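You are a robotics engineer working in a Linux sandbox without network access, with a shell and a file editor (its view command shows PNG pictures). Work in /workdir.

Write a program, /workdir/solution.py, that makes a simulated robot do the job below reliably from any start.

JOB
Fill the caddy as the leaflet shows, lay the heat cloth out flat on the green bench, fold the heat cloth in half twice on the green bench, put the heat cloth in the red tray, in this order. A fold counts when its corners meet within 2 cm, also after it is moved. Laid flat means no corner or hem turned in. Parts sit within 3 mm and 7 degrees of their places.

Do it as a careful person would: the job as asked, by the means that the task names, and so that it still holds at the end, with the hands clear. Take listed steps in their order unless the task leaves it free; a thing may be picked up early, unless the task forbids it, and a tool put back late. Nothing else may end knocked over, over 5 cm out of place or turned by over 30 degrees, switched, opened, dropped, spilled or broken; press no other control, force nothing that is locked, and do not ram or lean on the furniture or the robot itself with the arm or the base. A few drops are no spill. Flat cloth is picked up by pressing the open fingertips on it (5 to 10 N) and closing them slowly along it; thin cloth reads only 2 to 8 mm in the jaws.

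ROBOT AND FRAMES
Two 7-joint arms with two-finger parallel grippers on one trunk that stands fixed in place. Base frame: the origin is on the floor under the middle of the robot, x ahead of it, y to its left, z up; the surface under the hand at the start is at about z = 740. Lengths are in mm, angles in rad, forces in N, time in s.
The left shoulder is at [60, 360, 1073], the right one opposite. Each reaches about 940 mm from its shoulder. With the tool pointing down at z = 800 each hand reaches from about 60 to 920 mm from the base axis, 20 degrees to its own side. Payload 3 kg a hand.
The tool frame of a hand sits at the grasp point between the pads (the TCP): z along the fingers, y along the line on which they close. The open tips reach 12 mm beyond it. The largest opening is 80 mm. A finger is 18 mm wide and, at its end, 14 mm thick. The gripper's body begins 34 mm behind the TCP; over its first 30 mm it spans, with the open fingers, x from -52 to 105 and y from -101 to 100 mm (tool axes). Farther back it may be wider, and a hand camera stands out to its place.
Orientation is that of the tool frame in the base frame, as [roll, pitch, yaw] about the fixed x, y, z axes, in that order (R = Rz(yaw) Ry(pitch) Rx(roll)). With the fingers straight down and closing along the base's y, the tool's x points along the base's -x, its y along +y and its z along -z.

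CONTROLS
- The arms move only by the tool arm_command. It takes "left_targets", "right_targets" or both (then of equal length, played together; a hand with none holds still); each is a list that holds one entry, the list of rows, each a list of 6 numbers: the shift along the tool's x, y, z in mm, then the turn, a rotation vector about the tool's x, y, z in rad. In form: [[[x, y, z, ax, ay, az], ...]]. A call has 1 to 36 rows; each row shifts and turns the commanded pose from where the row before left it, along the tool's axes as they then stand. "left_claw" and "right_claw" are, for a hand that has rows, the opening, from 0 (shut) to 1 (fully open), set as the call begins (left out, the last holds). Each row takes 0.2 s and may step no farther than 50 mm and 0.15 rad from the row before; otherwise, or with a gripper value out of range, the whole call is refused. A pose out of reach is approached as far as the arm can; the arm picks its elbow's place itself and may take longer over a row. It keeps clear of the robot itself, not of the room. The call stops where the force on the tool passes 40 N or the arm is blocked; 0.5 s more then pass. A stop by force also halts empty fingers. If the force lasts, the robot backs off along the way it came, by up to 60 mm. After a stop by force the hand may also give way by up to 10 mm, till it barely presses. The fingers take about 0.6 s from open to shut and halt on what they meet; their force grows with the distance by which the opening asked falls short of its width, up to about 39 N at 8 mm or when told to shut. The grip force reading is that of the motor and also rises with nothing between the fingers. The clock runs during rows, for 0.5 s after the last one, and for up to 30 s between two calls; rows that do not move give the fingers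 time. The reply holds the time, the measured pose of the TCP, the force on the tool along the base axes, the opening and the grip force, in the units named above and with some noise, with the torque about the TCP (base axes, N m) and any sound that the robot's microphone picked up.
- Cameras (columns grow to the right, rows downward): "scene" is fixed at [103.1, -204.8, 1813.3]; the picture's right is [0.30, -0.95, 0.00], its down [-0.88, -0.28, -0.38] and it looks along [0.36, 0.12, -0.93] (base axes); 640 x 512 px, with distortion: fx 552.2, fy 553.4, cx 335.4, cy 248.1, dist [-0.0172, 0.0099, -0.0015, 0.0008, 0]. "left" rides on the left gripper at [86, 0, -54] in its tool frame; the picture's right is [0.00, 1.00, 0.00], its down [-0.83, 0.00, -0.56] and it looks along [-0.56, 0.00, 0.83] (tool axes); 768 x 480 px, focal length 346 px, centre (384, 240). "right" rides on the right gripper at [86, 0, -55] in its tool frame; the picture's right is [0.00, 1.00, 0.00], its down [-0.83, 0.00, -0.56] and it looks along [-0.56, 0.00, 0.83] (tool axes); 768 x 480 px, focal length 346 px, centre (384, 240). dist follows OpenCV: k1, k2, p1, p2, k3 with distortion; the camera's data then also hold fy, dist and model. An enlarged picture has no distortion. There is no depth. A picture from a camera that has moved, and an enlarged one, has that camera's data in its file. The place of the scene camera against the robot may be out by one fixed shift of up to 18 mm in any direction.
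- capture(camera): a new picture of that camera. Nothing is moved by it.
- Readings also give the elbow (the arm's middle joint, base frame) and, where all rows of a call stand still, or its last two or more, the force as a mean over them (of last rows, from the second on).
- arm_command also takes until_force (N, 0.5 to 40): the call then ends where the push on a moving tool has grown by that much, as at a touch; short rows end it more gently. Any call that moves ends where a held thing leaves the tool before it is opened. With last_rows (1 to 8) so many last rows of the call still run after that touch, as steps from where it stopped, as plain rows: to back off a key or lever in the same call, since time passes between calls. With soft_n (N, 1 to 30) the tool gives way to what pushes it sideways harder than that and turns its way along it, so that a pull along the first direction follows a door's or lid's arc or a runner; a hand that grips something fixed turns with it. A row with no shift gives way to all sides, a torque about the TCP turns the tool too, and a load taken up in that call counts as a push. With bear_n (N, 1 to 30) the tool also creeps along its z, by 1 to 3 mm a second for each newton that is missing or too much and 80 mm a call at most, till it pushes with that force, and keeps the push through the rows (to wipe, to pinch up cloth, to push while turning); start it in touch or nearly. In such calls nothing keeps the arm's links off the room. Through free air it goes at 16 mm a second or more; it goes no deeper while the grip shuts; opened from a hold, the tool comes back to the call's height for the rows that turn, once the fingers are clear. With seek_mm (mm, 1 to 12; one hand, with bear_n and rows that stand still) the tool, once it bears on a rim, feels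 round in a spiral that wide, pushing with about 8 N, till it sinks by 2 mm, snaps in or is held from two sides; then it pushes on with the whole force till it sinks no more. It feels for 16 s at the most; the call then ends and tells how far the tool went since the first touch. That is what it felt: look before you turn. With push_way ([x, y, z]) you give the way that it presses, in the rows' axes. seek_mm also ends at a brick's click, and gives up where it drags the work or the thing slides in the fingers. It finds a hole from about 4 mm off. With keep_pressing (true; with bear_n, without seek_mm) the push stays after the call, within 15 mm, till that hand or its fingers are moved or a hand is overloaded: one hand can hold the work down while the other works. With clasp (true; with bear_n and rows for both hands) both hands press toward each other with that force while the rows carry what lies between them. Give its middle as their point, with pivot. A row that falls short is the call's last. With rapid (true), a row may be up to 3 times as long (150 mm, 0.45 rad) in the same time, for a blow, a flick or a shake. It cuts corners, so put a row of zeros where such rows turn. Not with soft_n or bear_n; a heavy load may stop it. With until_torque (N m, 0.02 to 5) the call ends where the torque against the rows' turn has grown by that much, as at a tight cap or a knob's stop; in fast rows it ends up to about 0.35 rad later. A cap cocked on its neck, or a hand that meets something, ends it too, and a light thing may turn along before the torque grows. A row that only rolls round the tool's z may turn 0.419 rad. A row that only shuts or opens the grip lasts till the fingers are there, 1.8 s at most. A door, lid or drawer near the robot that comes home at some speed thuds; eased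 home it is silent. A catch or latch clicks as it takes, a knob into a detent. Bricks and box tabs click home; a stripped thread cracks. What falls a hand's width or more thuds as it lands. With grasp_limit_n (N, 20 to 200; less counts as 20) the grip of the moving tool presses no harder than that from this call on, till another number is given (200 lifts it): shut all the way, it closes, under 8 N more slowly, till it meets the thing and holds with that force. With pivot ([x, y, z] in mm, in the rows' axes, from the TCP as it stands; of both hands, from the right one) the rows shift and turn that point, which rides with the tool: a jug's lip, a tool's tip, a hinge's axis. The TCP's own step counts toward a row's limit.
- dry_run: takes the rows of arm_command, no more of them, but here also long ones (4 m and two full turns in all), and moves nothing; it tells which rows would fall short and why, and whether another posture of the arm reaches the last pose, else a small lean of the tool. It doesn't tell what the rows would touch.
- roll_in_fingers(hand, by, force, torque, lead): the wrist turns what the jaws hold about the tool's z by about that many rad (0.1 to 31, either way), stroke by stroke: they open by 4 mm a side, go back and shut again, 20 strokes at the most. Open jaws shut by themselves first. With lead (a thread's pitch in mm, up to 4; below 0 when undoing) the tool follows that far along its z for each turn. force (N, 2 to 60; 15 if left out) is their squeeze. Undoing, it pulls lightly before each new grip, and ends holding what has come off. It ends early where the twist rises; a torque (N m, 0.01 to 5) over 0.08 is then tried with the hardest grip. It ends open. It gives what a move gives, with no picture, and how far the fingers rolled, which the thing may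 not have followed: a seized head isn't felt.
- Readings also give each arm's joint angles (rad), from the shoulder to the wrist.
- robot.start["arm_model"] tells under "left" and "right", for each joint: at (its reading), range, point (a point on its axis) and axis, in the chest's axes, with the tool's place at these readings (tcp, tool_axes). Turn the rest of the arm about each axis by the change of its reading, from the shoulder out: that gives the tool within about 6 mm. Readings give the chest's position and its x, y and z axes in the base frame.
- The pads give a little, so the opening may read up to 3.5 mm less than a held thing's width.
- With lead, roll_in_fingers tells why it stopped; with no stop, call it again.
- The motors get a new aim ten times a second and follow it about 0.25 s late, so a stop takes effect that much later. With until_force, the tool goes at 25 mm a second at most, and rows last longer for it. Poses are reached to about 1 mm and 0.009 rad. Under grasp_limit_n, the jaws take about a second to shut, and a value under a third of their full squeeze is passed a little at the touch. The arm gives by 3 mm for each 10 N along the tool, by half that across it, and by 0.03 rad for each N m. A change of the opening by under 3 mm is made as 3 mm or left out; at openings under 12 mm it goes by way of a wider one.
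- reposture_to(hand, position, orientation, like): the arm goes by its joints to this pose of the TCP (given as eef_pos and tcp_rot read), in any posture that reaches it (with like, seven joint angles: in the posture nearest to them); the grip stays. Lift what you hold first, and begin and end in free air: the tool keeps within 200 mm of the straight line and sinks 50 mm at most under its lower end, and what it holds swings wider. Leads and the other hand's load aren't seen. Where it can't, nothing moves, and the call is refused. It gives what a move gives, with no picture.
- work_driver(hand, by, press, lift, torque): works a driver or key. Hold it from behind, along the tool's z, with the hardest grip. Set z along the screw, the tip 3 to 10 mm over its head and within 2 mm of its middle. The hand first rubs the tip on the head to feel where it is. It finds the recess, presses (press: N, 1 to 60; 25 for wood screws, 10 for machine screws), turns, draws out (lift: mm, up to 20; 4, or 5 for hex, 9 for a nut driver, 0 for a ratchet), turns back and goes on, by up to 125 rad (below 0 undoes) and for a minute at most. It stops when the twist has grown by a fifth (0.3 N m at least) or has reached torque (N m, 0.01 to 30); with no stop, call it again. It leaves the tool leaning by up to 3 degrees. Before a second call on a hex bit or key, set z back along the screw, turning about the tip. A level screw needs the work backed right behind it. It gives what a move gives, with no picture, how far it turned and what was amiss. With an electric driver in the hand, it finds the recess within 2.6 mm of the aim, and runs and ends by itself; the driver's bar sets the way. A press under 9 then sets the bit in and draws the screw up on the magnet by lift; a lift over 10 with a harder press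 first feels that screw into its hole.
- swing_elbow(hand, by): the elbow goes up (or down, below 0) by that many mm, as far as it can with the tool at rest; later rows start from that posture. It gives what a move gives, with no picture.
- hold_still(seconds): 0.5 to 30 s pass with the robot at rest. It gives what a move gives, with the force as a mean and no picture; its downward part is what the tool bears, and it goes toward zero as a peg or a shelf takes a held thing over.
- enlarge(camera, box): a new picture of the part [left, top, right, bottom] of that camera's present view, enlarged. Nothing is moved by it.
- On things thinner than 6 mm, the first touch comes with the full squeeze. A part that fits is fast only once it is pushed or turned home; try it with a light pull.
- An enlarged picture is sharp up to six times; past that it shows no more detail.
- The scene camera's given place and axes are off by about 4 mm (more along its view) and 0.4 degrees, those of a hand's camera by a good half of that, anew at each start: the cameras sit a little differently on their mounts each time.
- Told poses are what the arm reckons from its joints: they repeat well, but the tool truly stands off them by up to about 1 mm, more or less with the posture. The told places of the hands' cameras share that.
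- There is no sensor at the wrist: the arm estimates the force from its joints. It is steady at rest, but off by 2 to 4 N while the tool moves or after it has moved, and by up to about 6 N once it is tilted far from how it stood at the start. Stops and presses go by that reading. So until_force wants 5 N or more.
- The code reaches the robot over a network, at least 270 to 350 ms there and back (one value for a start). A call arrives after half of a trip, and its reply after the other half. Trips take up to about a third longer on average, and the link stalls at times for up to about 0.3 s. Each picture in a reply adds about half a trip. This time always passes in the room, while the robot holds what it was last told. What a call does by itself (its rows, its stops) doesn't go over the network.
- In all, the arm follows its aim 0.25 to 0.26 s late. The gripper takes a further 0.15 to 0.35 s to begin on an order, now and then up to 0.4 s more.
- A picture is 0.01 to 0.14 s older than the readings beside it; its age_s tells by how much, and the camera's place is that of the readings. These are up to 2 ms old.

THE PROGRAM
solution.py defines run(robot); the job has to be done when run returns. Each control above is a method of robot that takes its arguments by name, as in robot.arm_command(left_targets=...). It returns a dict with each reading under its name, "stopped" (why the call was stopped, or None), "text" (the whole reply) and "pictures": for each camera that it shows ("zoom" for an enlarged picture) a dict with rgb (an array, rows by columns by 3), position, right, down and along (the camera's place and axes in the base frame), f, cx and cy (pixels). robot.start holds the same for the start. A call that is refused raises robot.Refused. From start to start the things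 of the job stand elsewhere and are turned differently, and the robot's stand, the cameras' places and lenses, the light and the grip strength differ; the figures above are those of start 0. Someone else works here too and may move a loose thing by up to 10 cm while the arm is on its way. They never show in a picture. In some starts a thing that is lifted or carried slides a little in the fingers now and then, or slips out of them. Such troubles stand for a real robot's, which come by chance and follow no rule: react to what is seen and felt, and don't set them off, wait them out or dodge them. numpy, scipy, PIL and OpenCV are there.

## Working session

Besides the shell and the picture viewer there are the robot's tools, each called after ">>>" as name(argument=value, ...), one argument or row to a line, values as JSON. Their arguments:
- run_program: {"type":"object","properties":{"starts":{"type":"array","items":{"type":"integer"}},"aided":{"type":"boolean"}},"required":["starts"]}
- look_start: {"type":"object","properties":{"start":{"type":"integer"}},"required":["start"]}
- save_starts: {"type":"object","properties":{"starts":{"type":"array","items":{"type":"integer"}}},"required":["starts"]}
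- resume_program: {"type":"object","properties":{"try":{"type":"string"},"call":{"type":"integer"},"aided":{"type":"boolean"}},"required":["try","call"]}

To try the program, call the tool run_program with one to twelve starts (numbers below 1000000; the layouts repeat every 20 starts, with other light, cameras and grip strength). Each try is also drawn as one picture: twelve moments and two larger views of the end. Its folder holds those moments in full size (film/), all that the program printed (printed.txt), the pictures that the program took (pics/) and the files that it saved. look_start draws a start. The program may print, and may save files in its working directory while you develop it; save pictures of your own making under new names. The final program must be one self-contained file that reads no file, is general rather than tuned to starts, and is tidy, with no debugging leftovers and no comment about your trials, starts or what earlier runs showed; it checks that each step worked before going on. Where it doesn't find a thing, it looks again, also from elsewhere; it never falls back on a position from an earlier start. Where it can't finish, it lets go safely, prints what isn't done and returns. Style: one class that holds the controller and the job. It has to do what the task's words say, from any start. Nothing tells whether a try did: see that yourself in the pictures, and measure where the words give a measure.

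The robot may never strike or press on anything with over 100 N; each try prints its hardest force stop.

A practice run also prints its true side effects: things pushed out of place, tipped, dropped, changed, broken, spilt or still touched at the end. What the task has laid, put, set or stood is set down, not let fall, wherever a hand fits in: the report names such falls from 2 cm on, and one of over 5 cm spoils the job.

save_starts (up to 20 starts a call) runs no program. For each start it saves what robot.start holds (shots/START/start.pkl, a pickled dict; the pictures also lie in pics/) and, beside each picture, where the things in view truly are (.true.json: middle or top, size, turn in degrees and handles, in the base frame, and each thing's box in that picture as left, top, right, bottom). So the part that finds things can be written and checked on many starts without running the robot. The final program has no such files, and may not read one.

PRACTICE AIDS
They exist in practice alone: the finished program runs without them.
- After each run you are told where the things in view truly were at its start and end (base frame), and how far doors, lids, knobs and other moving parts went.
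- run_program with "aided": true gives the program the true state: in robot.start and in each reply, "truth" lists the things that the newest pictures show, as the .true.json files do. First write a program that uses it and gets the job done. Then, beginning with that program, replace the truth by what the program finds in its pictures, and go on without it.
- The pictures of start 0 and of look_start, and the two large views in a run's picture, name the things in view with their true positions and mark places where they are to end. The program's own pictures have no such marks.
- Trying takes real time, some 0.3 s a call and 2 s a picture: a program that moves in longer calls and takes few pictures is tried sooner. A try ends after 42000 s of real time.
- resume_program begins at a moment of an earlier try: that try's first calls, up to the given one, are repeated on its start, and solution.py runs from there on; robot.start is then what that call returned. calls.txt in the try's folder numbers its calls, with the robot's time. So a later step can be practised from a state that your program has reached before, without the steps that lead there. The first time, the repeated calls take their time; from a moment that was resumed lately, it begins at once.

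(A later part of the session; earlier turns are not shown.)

```bash
cd /workdir && ls && wc -l src/*.py dev/*.py
```

```text
__pycache__
build.sh
data
dev
pics
runs
shots
solution.py
src
start0
v
   501 src/10_vision.py
   164 src/20_hand.py
   168 src/30_cloth_vision.py
   301 src/35_cloth_plans.py
   169 src/40_control.py
   307 src/50_caddy.py
   282 src/60_cloth.py
   203 src/70_fold.py
    14 dev/G.py
    22 dev/H.py
    22 dev/Q.py
    13 dev/S.py
    23 dev/V.py
     7 dev/Z.py
    19 dev/data.py
     8 dev/ed.py
    87 dev/hooks.py
    53 dev/lab_base.py
    23 dev/lay.py
   109 dev/lib.py
    18 dev/mont.py
     8 dev/plotlay.py
    14 dev/pstat.py
    28 dev/run_all.py
    12 dev/run_caddy.py
    20 dev/run_drop.py
     6 dev/run_fold.py
    17 dev/run_hang.py
    46 dev/run_lab.py
    37 dev/run_lab0.py
    85 dev/run_lab2.py
     4 dev/run_look.py
    66 dev/run_mid.py
     1 dev/run_resume.py
    71 dev/run_rev.py
    17 dev/run_rub.py
     8 dev/run_spread.py
    16 dev/run_sweep.py
    41 dev/run_sym.py
    90 dev/run_tent.py
    76 dev/run_wide.py
    52 dev/smoke.py
     7 dev/steps.py
     9 dev/tflaw.py
    19 dev/tlay.py
    18 dev/tlying.py
    20 dev/tparts.py
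    25 dev/tplan.py
     8 dev/truth.py
    31 dev/tslip.py
    33 dev/tsurvey.py
    17 dev/tv.py
     2 dev/two.py
  3417 total
```

```bash
cd /workdir && cat src/70_fold.py
```

```text
    # ------------------------------------------------------------ folding the cloth

    def lay_folded(self, paths):
        """Lift the cloth, let it come to rest, and lay it down. False if it was lost or the way was barred."""
        for first, last, step, rest in ((None, -6, 15, 0), (-6, -4, 25, 4), (-4, -2, 35, 0), (-2, None, 18, 0)):
            arrived = self.move({hand: path[first:last] for hand, path in paths.items()}, step=step, rest=rest)
            self.note('folding', [self.width(h) for h in paths], self.truth())
            if last and not (arrived and all(map(self.has_cloth, paths))):
                self.put_cloth_down()
                return False
        return True

    def halve(self, cloth):
        """Make the first fold: lift the cloth by its middle line and lay the hanging halves down together.

        Gives the pose at which it was laid, which points at the crease, and the direction along the
        crease in which the upper layer has its sharper corner. None if it failed.
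        """
        hands, corners = list(SHOULDERS), fit_quadrangle(cloth.outline)
        plan = self.approach(halving_plans(corners, self.free_room, self.obstacles()))
        self.show(cloth, plan, 'HALVE')
        if plan is None:
            self.relay(cloth, find_tips(cloth), False)
            return None
        place, paths = plan.place, plan.paths
        diagonal = turned(max(corners[:2] - corners[2:], key=norm), plan.turn - place[2])
        self.note('halve to', place, diagonal)
        self.pinch(plan.poses, dict.fromkeys(hands, 4))
        for force in (10, 8):
            missed = {hand: pose for hand, pose in plan.poses.items() if not self.has_cloth(hand)}
            if missed:
                self.undo_pinch(missed, 40)
                self.pinch(missed, dict.fromkeys(missed, 4), force)
        if not all(map(self.has_cloth, hands)):
            self.undo_pinch(plan.poses, 40)
            self.rise(hands)
            return None
        if not self.lay_folded({hand: path[:7] for hand, path in paths.items()}):
            return None
        self.grip(hands, 30, rows=2)
        self.move({hand: path[7] for hand, path in paths.items()}, step=5)
        self.grip(hands, 0, rows=2)
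        self.move({hand: path[8:] for hand, path in paths.items()}, step=3, rest=2)
        self.note('ironed', [(self.pose(h)[2].round(1), self.force(h)) for h in hands], self.truth())
        self.rise(hands)
        return place, place[2] - 90 * np.sign(diagonal.prod())

    def quarter(self, cloth, crease, lead):
        """Make the second fold, with one hand at the first crease, where a pinch takes both layers.

        It ends beside the tray's own place and points at it. Gives the plan, or None if it failed.
        """
        def room_at(cells):
            return np.minimum(self.free_room(cells), gap(box(self.tray_home, (-115, -115), (115, 115)), cells))

        middle, inward = side_toward(fit_quadrangle(cloth.outline), crease)
        lead = bearing(across(inward) * np.sign(across(inward) @ heading(lead)))
        area = np.vstack([turned(ring(CLOTH / 4, 24, square=True)[0], 45), (0, 0), (-160, 0), (-190, 0)])
        places = resting_places(room_at, area, self.tray_home[2] - np.array([75, 60, 90, 45, 105, 30, 120]),
                                placed((80, 285), self.tray_home))
        plan = self.approach(quartering_plans(middle, inward, lead, places, self.obstacles()))
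        self.show(cloth, plan, 'QUARTER')
        if plan is None:
            return None
        hand, = plan.poses
        self.note('quarter to', plan.place, 'lead', lead, hand, plan.poses[hand], plan.paths[hand][-1])
        for nearer, force in ((0, 7), (4, 9), (7, 7)):
            poses = {hand: plan.poses[hand] - np.r_[inward * nearer, 0, 0, 0, 0]}
            if self.pinch(poses, {hand: 10}, force) and 3.0 < self.width(hand) < 6.5:
                break
            self.undo_pinch(poses, 42)
        else:
            self.rise([hand])
            return None
        if not self.lay_folded({hand: plan.paths[hand][:8]}):
            return None
        self.move({hand: plan.paths[hand][8:]}, step=4, rest=3)
        self.release([hand], 18)
        self.note('quartered', self.truth())
        return plan

    def press_crease(self, cloth, angle, twist):
        """Roll the loop at the second crease outward and flat, which draws the upper corners onto the lower."""
        middle, inward = side_toward(fit_quadrangle(cloth.outline), angle + twist)
        along = across(inward) * -np.sign(across(inward) @ heading(angle))
        stations = [(-22, 27), (-20, 21), (-14, 14), (-9, 8), (-6, 5), (-5, 3.5), (-4, 2.4), (-4, 2.4), (-4, 2.4), (-4, 27)]
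        spots = np.vstack([track(middle + along * offset, -inward, stations) for offset in (8, 38, 66)])
        self.rub(cloth, spots, -inward, pinned=False)

    def is_folded(self, cloth, length, slack):
        """Whether the cloth is a neat rectangle of half its width and a length, with some slack for loose creases."""
        corners, tips, _ = find_corners(cloth)
        sides = np.sort(norm(np.roll(corners, -1, 0) - corners))
        self.note('FOLDED', length, sides, norm(tips - corners), [height_near(cloth, t - w * 8, 8, 50) for t, w in zip(tips, _)], self.truth())
        self.show(cloth, None, f'{sides.round()}')
        excess = sides - np.repeat((CLOTH / 2, length), 2)
        return excess.min() > -12 and excess.max() < slack and norm(tips - corners).max() < 16

    def stow(self, cloth, angle, twist):
        """Take the folded cloth by the fin at its closed corner, and draw it over the rim into the tray."""
        corners = fit_quadrangle(cloth.outline)
        corner, outward = corners[(corners @ heading(angle)).argmax()], -side_toward(corners, angle + twist)[1]
        angle = bearing(outward) - twist
        foot = corner - heading(angle - twist) * 19 - outward * 14
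        self.note('fin', foot, 'corner', corner, 'angle', angle)
        plans = []
        for turn in range(-450, 451, 180):
            grip = tool_pose(foot, BENCH + 17.5, bearing(outward) + turn)
            path = stowing_path(grip, angle, self.tray)
            plans.append(Record(poses={'right': grip + np.r_[outward * 12, -1.5, 0, 0, 0]}, paths={'right': path}, grip=grip,
                                pinches={'right': Record(place=foot, along=bearing(outward) + 90, opening=36)},
                                cost=strain('right', path).max() + 0.3 * np.abs(path[:, 3] - 45).max()))
        plan = self.approach(sorted(plans, key=lambda plan: plan.cost)[:2])
        self.show(cloth, plan, 'STOW')
        if plan is None:
            return False
        pose, path = plan.poses['right'], plan.paths['right']
        if self.move({'right': pose + (0, 0, 25, 0, 0, 0)}, step=20) and self.move({'right': pose}, step=5, rest=2):
            for opening, back in ((24, 5), (13, 10)):
                self.move({'right': pose - np.r_[outward * back, 0, 0, 0, 0]}, step=3, opening=opening, rest=1)
            self.move({'right': plan.grip}, step=3, rest=1)
            self.grip(['right'], 0, rows=2)
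            self.note('fin held', self.width('right'), self.truth())
        drawn = (self.has_cloth('right') and self.width('right') > 3.1 and self.move({'right': path[:-1]}, step=16)
                 and self.has_cloth('right') and self.move({'right': path[-1]}, step=6, rest=1))
        self.note('drawn', drawn, self.width('right'), self.truth(), path[-1])
        self.release(['right'], 18)
        return drawn

    def slide_tray(self, goal):
        """Push the tray sideways to a place, by its left wall, with the open fingers."""
        shift = turned(goal[:2] - self.tray[:2], -self.tray[2])[1]
        if abs(shift) < 15:
            return
        way = np.sign(shift)
        start, end, clear = (tool_pose(placed((0, 113 - 11 * way + y), self.tray), BENCH + 26, self.tray[2] + 90)
                             for y in (-20 * way, shift, shift - 8 * way))
        self.park('left')
        self.reach('right', raised(start, 830), 950, 70)
        if self.move({'right': start}, step=5, until_force=10):
            self.move({'right': [end, clear]}, step=8)
        self.rise(['right'])
        self.see_tray()
        self.note('tray', self.tray, goal)

    def make_room(self):
        """Choose where to spread the cloth; if the bench is crowded, slide the tray aside for a while."""
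        if work_square(self.free_room, self.obstacles())[1] < 32:
            self.slide_tray(placed((0, -90), self.tray_home))
        self.square, room = work_square(self.free_room, self.obstacles())
        self.note('square', self.square, room, self.tray)

    def fold_and_stow(self, cloth):
        """Fold the flat cloth twice and put it in the tray. False as soon as a step has gone wrong."""
        halved = self.halve(cloth)
        if halved is None:
            return False
        place, lead = halved
        cloth = self.see_cloth(place[:2])
        plan = self.is_folded(cloth, CLOTH, 18) and self.quarter(cloth, place[2], lead)
        if not plan:
            cloth = self.see_cloth(place[:2])
            self.unfold(cloth, place[2] + 180)
            return False
        place, angle = plan.place[:2], plan.place[2]
        self.slide_tray(self.tray_home)
        cloth = self.see_cloth(place)
        if self.is_folded(cloth, CLOTH / 2, 32):
            self.press_crease(cloth, angle, plan.twist)
            cloth = self.see_cloth(place)
        if not self.is_folded(cloth, CLOTH / 2, 25):
            self.unfold(cloth, angle + 180)
            return False
        if not self.stow(cloth, angle, plan.twist):
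            return False
        self.see_tray()
        cloth = self.see_cloth(self.tray[:2])
        return self.is_folded(cloth, CLOTH / 2, 25) and np.abs(turned(cloth.outline - self.tray[:2], -self.tray[2])).max() < 118

    def tidy_cloth(self):
        """Spread the cloth, fold it twice and put it in the tray. After a mishap, spread it anew."""
        self.see_tray()
        for hand in SHOULDERS:
            self.align_camera(hand)
        self.see_tray()
        self.tray_home = self.tray
        for attempt in range(5):
            self.note('ATTEMPT', attempt)
            self.make_room()
            cloth = self.spread_cloth(24)
            save_state(self)
            if self.fold_and_stow(cloth):
                return
        raise Unfinished('the cloth is not folded and in the tray')

    def clear_hands(self):
        """Set down whatever is still held, bring the tray back to its place, and take the hands away."""
        if self.square is not None:
            self.put_cloth_down()
            self.slide_tray(self.tray_home)
        for hand in SHOULDERS:
            self.park(hand)
```

```bash
cd /workdir && cat src/60_cloth.py
```

```text
    # ------------------------------------------------------------ handling the cloth

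    def free_room(self, cells):
        """How far places are from the things on the bench and from its edge."""
        return np.minimum(self.room_at(cells), -gap(self.bench, cells))

    def spot_cloth(self):
        """The rough place of the cloth, from wide views."""
        cells = grid((150, -700), (1000, 700), 5)
        views = [self.look_from(place, 1230) for place in ((520, 150), (520, -80))]
        for view, thing in product(views, self.things()):
            hide(view, thing)
        mask = largest(heap(views, cells) & (gap(self.bench, cells) < -10))
        return cells[mask].mean(0) if mask.any() else self.tray[:2]

    def see_tray(self):
        """Measure the tray's place again, with the right camera."""
        views = [self.look_from(self.tray[:2] + shift, 1230, hand='right') for shift in ((30, 250), (30, 0))]
        self.cameras['right'].cast = views[0].cast = views[1].cast = colour_cast(views)
        self.tray = find_tray(views, find_bench(views))

    def align_camera(self, hand):
        """Correct the place of a hand's camera, by looking down at the bench both ways round."""
        place = (SHOULDERS[hand][:2] + (420, 0)) * (1, 0.45)
        yaw = bearing(place - SHOULDERS[hand][:2])
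        views = [self.look_from(place, 1230, 34, yaw + turn, hand=hand) for turn in (90, -90)]
        shift = mounting_shift(views, grid(place - 300, place + 300, 1.5))
        self.note('aligned', hand, shift)
        self.cameras[hand].error[:2] += shift

    def see_cloth(self, place):
        """The cloth from three places above it. Follows it if it is not where it was expected."""
        for _ in range(4):
            hand, yaw = ('left', 70) if norm(place - self.tray[:2]) > 170 else ('right', -70)
            views = [self.look_from(place + turned(offset, yaw), 1230, pitch, yaw, at(place, BENCH), 255, hand)
                     for *offset, pitch in ((150, -115, 46), (150, 115, 46), (20, 0, 34))]
            for view, thing in product(views, self.things()):
                hide(view, thing)
            cells = grid(place - 260, place + 260, 1.25)
            cloth = find_cloth(views, cells, gap(self.bench, cells) < -3)
            self.note('cloth', cloth and (cloth.centre, cloth.share))
            if cloth is None:
                place = self.spot_cloth()
                continue
            cloth.views = views
            middle = (cloth.outline.min(0) + cloth.outline.max(0)) / 2
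            if norm(middle - place) < 20 or norm(cloth.outline - place).max() < 250:
                break
            place = middle
        if cloth is None:
            raise Unfinished('the cloth was not found')
        return cloth

    def has_cloth(self, hand):
        return 0.9 < self.width(hand) < 13

    def approach(self, plans):
        """Bring the open hands over the pinches of the first plan that the arms can follow, and give it."""
        for hand in SHOULDERS:
            self.park(hand)
        for plan in plans:
            paths = {hand: self.way(hand, self.pose(hand), raised(pose, 880), 960) for hand, pose in plan.poses.items()}
            onward = getattr(plan, 'paths', plan.poses)
            if self.can_follow({hand: np.vstack([paths[hand], pose, onward[hand]]) for hand, pose in plan.poses.items()}):
                if self.move(paths, opening={hand: pinch.opening for hand, pinch in plan.pinches.items()}, rest=1):
                    return plan
                for hand in SHOULDERS:
                    self.park(hand)
        return None

    def touch(self, poses, heights):
        """Lower hands over the cloth's heights to their poses on the bench, the last bit slowly."""
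        def above(rises):
            return {hand: [pose + (0, 0, rise, 0, 0, 0) for rise in rises(hand)] for hand, pose in poses.items()}

        if not self.move(above(lambda hand: [8 + heights[hand]]), step=15):
            return False
        self.move(above(lambda hand: [4, 2.8, 1.8, 0.8, 0, -0.6, -1.2]), step=4, until_force=25)
        return True

    def pinch(self, poses, heights, force=7):
        """Raise a ridge of cloth between the pressed fingertips, ease off and shut them on it.

        Gives the hands that then hold it.
        """
        if not self.touch(poses, heights):
            return []
        self.grip(poses, None, rows=3, bear_n=force)
        pressed = {hand: self.pose(hand) for hand in poses}
        self.grip(poses, np.clip(0.42 * min(map(self.width, poses)), 14, 17), rows=2, bear_n=force)
        rise = 2.0 if self.readings['stopped'] else 2 + 0.3 * force  # a stop takes the give out of the arms
        self.move({hand: pose + (0, 0, rise, 0, 0, 0) for hand, pose in pressed.items()}, step=4, rest=2)
        for _ in range(2):
            self.grip(poses, 0, rows=2)
            self.note('pinch', [(h, self.pose(h)[2].round(1), self.width(h), self.readings[h + '_finger_force']) for h in pressed])
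            if min(self.readings[hand + '_finger_force'] for hand in poses) > 10:
                break
        return [hand for hand in poses if self.has_cloth(hand)]

    def undo_pinch(self, poses, opening):
        """Open the fingers and lift them a little. A ridge that they held is drawn flat again."""
        holding = {hand: pose for hand, pose in poses.items() if self.has_cloth(hand)}
        if holding:
            self.grip(holding, 14, rows=2)
            self.touch(holding, dict.fromkeys(holding, 0))
            self.grip(holding, None, rows=3, bear_n=7)
            self.grip(holding, opening, rows=2, bear_n=7)
        self.move({hand: self.pose(hand) + (0, 0, 20, 0, 0, 0) for hand in poses}, step=6)
        self.grip(poses, opening, rows=3)

    def take_cloth(self, cloth, plan):
        """Make the pinches of a plan; where one misses, try a wider one further in. Gives the hands that hold."""
        poses = plan.poses
        heights = {hand: 0.6 * height_near(cloth, pose[:2], 25) for hand, pose in poses.items()}
        self.note('kinds', {hand: pinch.kind for hand, pinch in plan.pinches.items()})
        hands = self.pinch(poses, heights)
        missed = {hand: pose for hand, pose in poses.items() if hand not in hands}
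        if missed:
            self.undo_pinch(missed, 50)
            self.note('kinds', {hand: 'retry' for hand in missed})
            again = {hand: bench_pose(hand, pose[:2] + unit(cloth.centre - pose[:2]) * 22, pose[3], 0, 50, self.obstacles())[0] for hand, pose in missed.items()}
            if all(pose is not None for pose in again.values()):
                hands += self.pinch(again, heights)
        return hands

    def release(self, hands, opening=36):
        """Let go of the cloth and rise from it slowly."""
        self.grip(hands, opening, rows=2)
        self.rise(hands)

    def rise(self, hands):
        self.move({hand: [self.pose(hand) + (0, 0, 15, 0, 0, 0)] for hand in hands}, step=5)
        self.move({hand: [raised(self.pose(hand), 900)] for hand in hands}, step=22)

    def line(self):
        """The middle between the hands, the direction square to the line that joins them, and their distance."""
        left, right = self.pose('left'), self.pose('right')
        return (left + right)[:2] / 2, bearing(left - right) - 90, norm((left - right)[:2])

    def swing(self, stations, **options):
        """Lead both hands, facing each other, through stations (x, y, height, direction, distance)."""
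        middle, angle, span = self.line()
        stations = np.vstack([np.r_[middle, self.pose('left')[2], angle, span], stations])
        paths = {hand: [] for hand in SHOULDERS}
        for index, (start, end) in enumerate(zip(stations, stations[1:])):
            count = int(max(norm(end[:3] - start[:3]) / 90, abs(end[3] - start[3]) / 15)) + 1
            for share in np.arange(1, count + 1) / count:
                for hand, pose in facing(start + (end - start) * share).items():
                    if index == 0:
                        pose[3:] += (1 - share) * (self.pose(hand) - facing(start)[hand])[3:]
                    paths[hand].append(pose)
        return self.move(paths, **options)

    def lay_with_both(self, way, flip):
        """Lift the cloth by two points, stretch it, and lay it on the work square along a way (1 or -1)."""
        middle, angle, span = self.line()
        span = min(span, max(span - 20, 150))
        if not self.move({hand: raised(self.pose(hand), max(860, self.pose(hand)[2])) for hand in SHOULDERS}, step=22):
            return
        x, y, turn = self.square
        self.swing([(*(middle + (x, y)) / 2, 1050, angle, span), (x, y, HANG, turn, span)], rest=1)
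        self.note('hanging', self.line(), [(self.width(h), self.force(h)) for h in SHOULDERS])
        if not all(map(self.has_cloth, SHOULDERS)):
            return
        loose = self.swing([(x, y, HANG, turn, CLOTH - 2 * INSET + 8)], step=2.5, until_force=6)
        span = self.line()[2] - (0 if loose else 12)
        self.note('taut', span, [(self.width(h), self.force(h)) for h in SHOULDERS])
        if not all(map(self.has_cloth, SHOULDERS)):
            return
        ahead = heading(turn) * way
        hem = across(ahead) * np.linspace(-CLOTH / 2, CLOTH / 2, 11)[:, None]
        for reach in range(125 if flip else 147, 0, -12):
            end = self.square[:2] + ahead * reach
            run = next((run for run in range(380, 330, -10) if self.room_at(end - ahead * run + hem).min() > 5), 330)
            paths = {hand: laying_path(hand, pose[:2], pose[3], -ahead * run, 1075, self.obstacles())
                     for hand, pose in facing((*end, HANG, turn, span)).items()}
            if all(path is not None for path in paths.values()):
                self.note('lay', way, reach, run)
                if self.swing([(*(end - ahead * run), HANG - 15, turn, span)], step=30):
                    self.lay(paths)
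                return

    def lay(self, paths):
        """Let the hanging cloth come to rest at the start of the paths, lay it down along them, and let go."""
        if (self.move({hand: path[0] for hand, path in paths.items()}, step=30, rest=3)
                and self.move({hand: path[1:-1] for hand, path in paths.items()})):
            self.move({hand: path[-1] for hand, path in paths.items()}, step=10)
            self.note('laid', [self.width(h) for h in paths])
            self.release(list(paths))

    def lay_with_one(self, hand):
        """Lift the cloth by one point and lay it along a diagonal of the work square."""
        self.park(OTHER[hand])
        side, now = 1 if hand == 'left' else -1, self.pose(hand)
        paths = (laying_path(hand, self.square[:2] + heading(angle) * reach, angle, -400 * heading(angle), 1200, self.obstacles())
                 for reach in range(190, 0, -15) for angle in self.square[2] + side * np.array([45, -45]))
        path = next((path for path in paths if path is not None), None)
        if path is None:
            raise Unfinished('there is no room to lay the cloth out')
        self.move({hand: raised(now, max(860, now[2]))}, step=22)
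        self.move({hand: [air_pose(hand, (now[:2] + self.square[:2]) / 2, 1100, now[3]),
                          air_pose(hand, self.square[:2], 1200, path[0, 3])]})
        self.lay({hand: path})

    def put_cloth_down(self):
        """If the cloth is still held, lay it out with one hand."""
        holding = list(filter(self.has_cloth, SHOULDERS))
        if holding:
            self.grip(holding[1:] or [OTHER[holding[0]]], 50, rows=2)
            self.lay_with_one(holding[0])

    def rub(self, cloth, spots, way, pinned):
        """Lead shut fingertips along a track over the cloth."""
        plan = self.approach(rubbing_plans(cloth, spots, way, pinned, self.obstacles()))
        if plan is None:
            return
        self.show(cloth, plan, 'rub')
        if self.touch(plan.poses, dict.fromkeys(plan.poses, 4)):
            self.move({plan.hand: plan.track}, step=6)
        self.rise(plan.poses)
        self.note('rubbed', self.truth())
        return plan

    def relay(self, cloth, tips, flip):
        """Take the cloth by some of its tips and lay it out, turned over if asked. False if a pinch missed."""
        for tip in tips:
            tip.likeness *= 0.5 ** sum(norm(tip.place - spot) < 45 for spot in self.missed)
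        plan = self.approach(spreading_plans(cloth, tips, self.obstacles()))
        if plan is None:
            raise Unfinished('the cloth is out of reach')
        flip = flip or any(pinch.kind == 'upper' for pinch in plan.pinches.values())
        self.show(cloth, plan, ('FLIP ' if flip else '') + ' '.join(p.kind[:2] for h, p in sorted(plan.pinches.items())))
        hands = self.take_cloth(cloth, plan)
        if len(hands) < len(plan.poses) and len(self.missed) < 4:
            self.missed += [pinch.place for hand, pinch in plan.pinches.items() if hand not in hands]
            self.release(list(plan.poses))
            return False
        self.missed = []
        if len(hands) == 2:
            middle, angle, _ = self.line()
            self.lay_with_both(1 if ((middle - cloth.centre) @ heading(angle) > 0) != flip else -1, flip)
        self.put_cloth_down()
        return True

    def unfold(self, cloth, outward):
        """Open a fold that went wrong, by the top layer's corners that lie in a direction."""
        tips = [tip for tip in find_tips(cloth) if (tip.place - cloth.centre) @ heading(outward) > 55]
        for tip in tips:
            tip.doubled = True
        if tips:
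            self.make_room()
            self.relay(cloth, tips, True)

    def spread_cloth(self, rounds=30):
        """Lay the cloth out and rub it smooth till it lies flat.

        What rubbing does not open is a pleat, which hanging draws out, or is turned in underneath.
        For that the cloth is laid the other side up.
        """
        def tries(flaw):
            return sum(norm(flaw.place - old.place) < 30 and flaw.way @ old.way > 0.5
                       and max(flaw.lack, flaw.height) > 0.7 * max(old.lack, old.height) for old in rubbed)

        place, rubbed, hung = self.spot_cloth(), [], False
        for _ in range(rounds):
            cloth = self.see_cloth(place)
            place, flaws = cloth.centre, find_flaws(cloth)
            self.note('flaws', [(f.place.round(), round(f.lack), round(f.height), round(f.thickness), 'T' * bool(f.tent), tries(f)) for f in flaws])
            nearly = cloth.share > 0.8 and all(flaw.lack < 75 for flaw in flaws)
            flaw = min(flaws, key=tries, default=None)
            if nearly and flaw and tries(flaw) < 2 and len(rubbed) < 10:
                self.rub(cloth, smoothing(flaw, tries(flaw)), flaw.way, pinned=True)
                rubbed.append(flaw)
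            elif nearly and all(flaw.lack < 13 and flaw.height < 20 for flaw in flaws):
                self.show(cloth, None, 'FLAT')
                return cloth
            else:
                flip = nearly and (hung or max(flaws, key=lambda flaw: flaw.lack).height < 12)
                if self.relay(cloth, find_tips(cloth), flip):
                    place, rubbed, hung = self.square[:2], [], nearly and not flip
        raise Unfinished('the cloth could not be laid flat')
```

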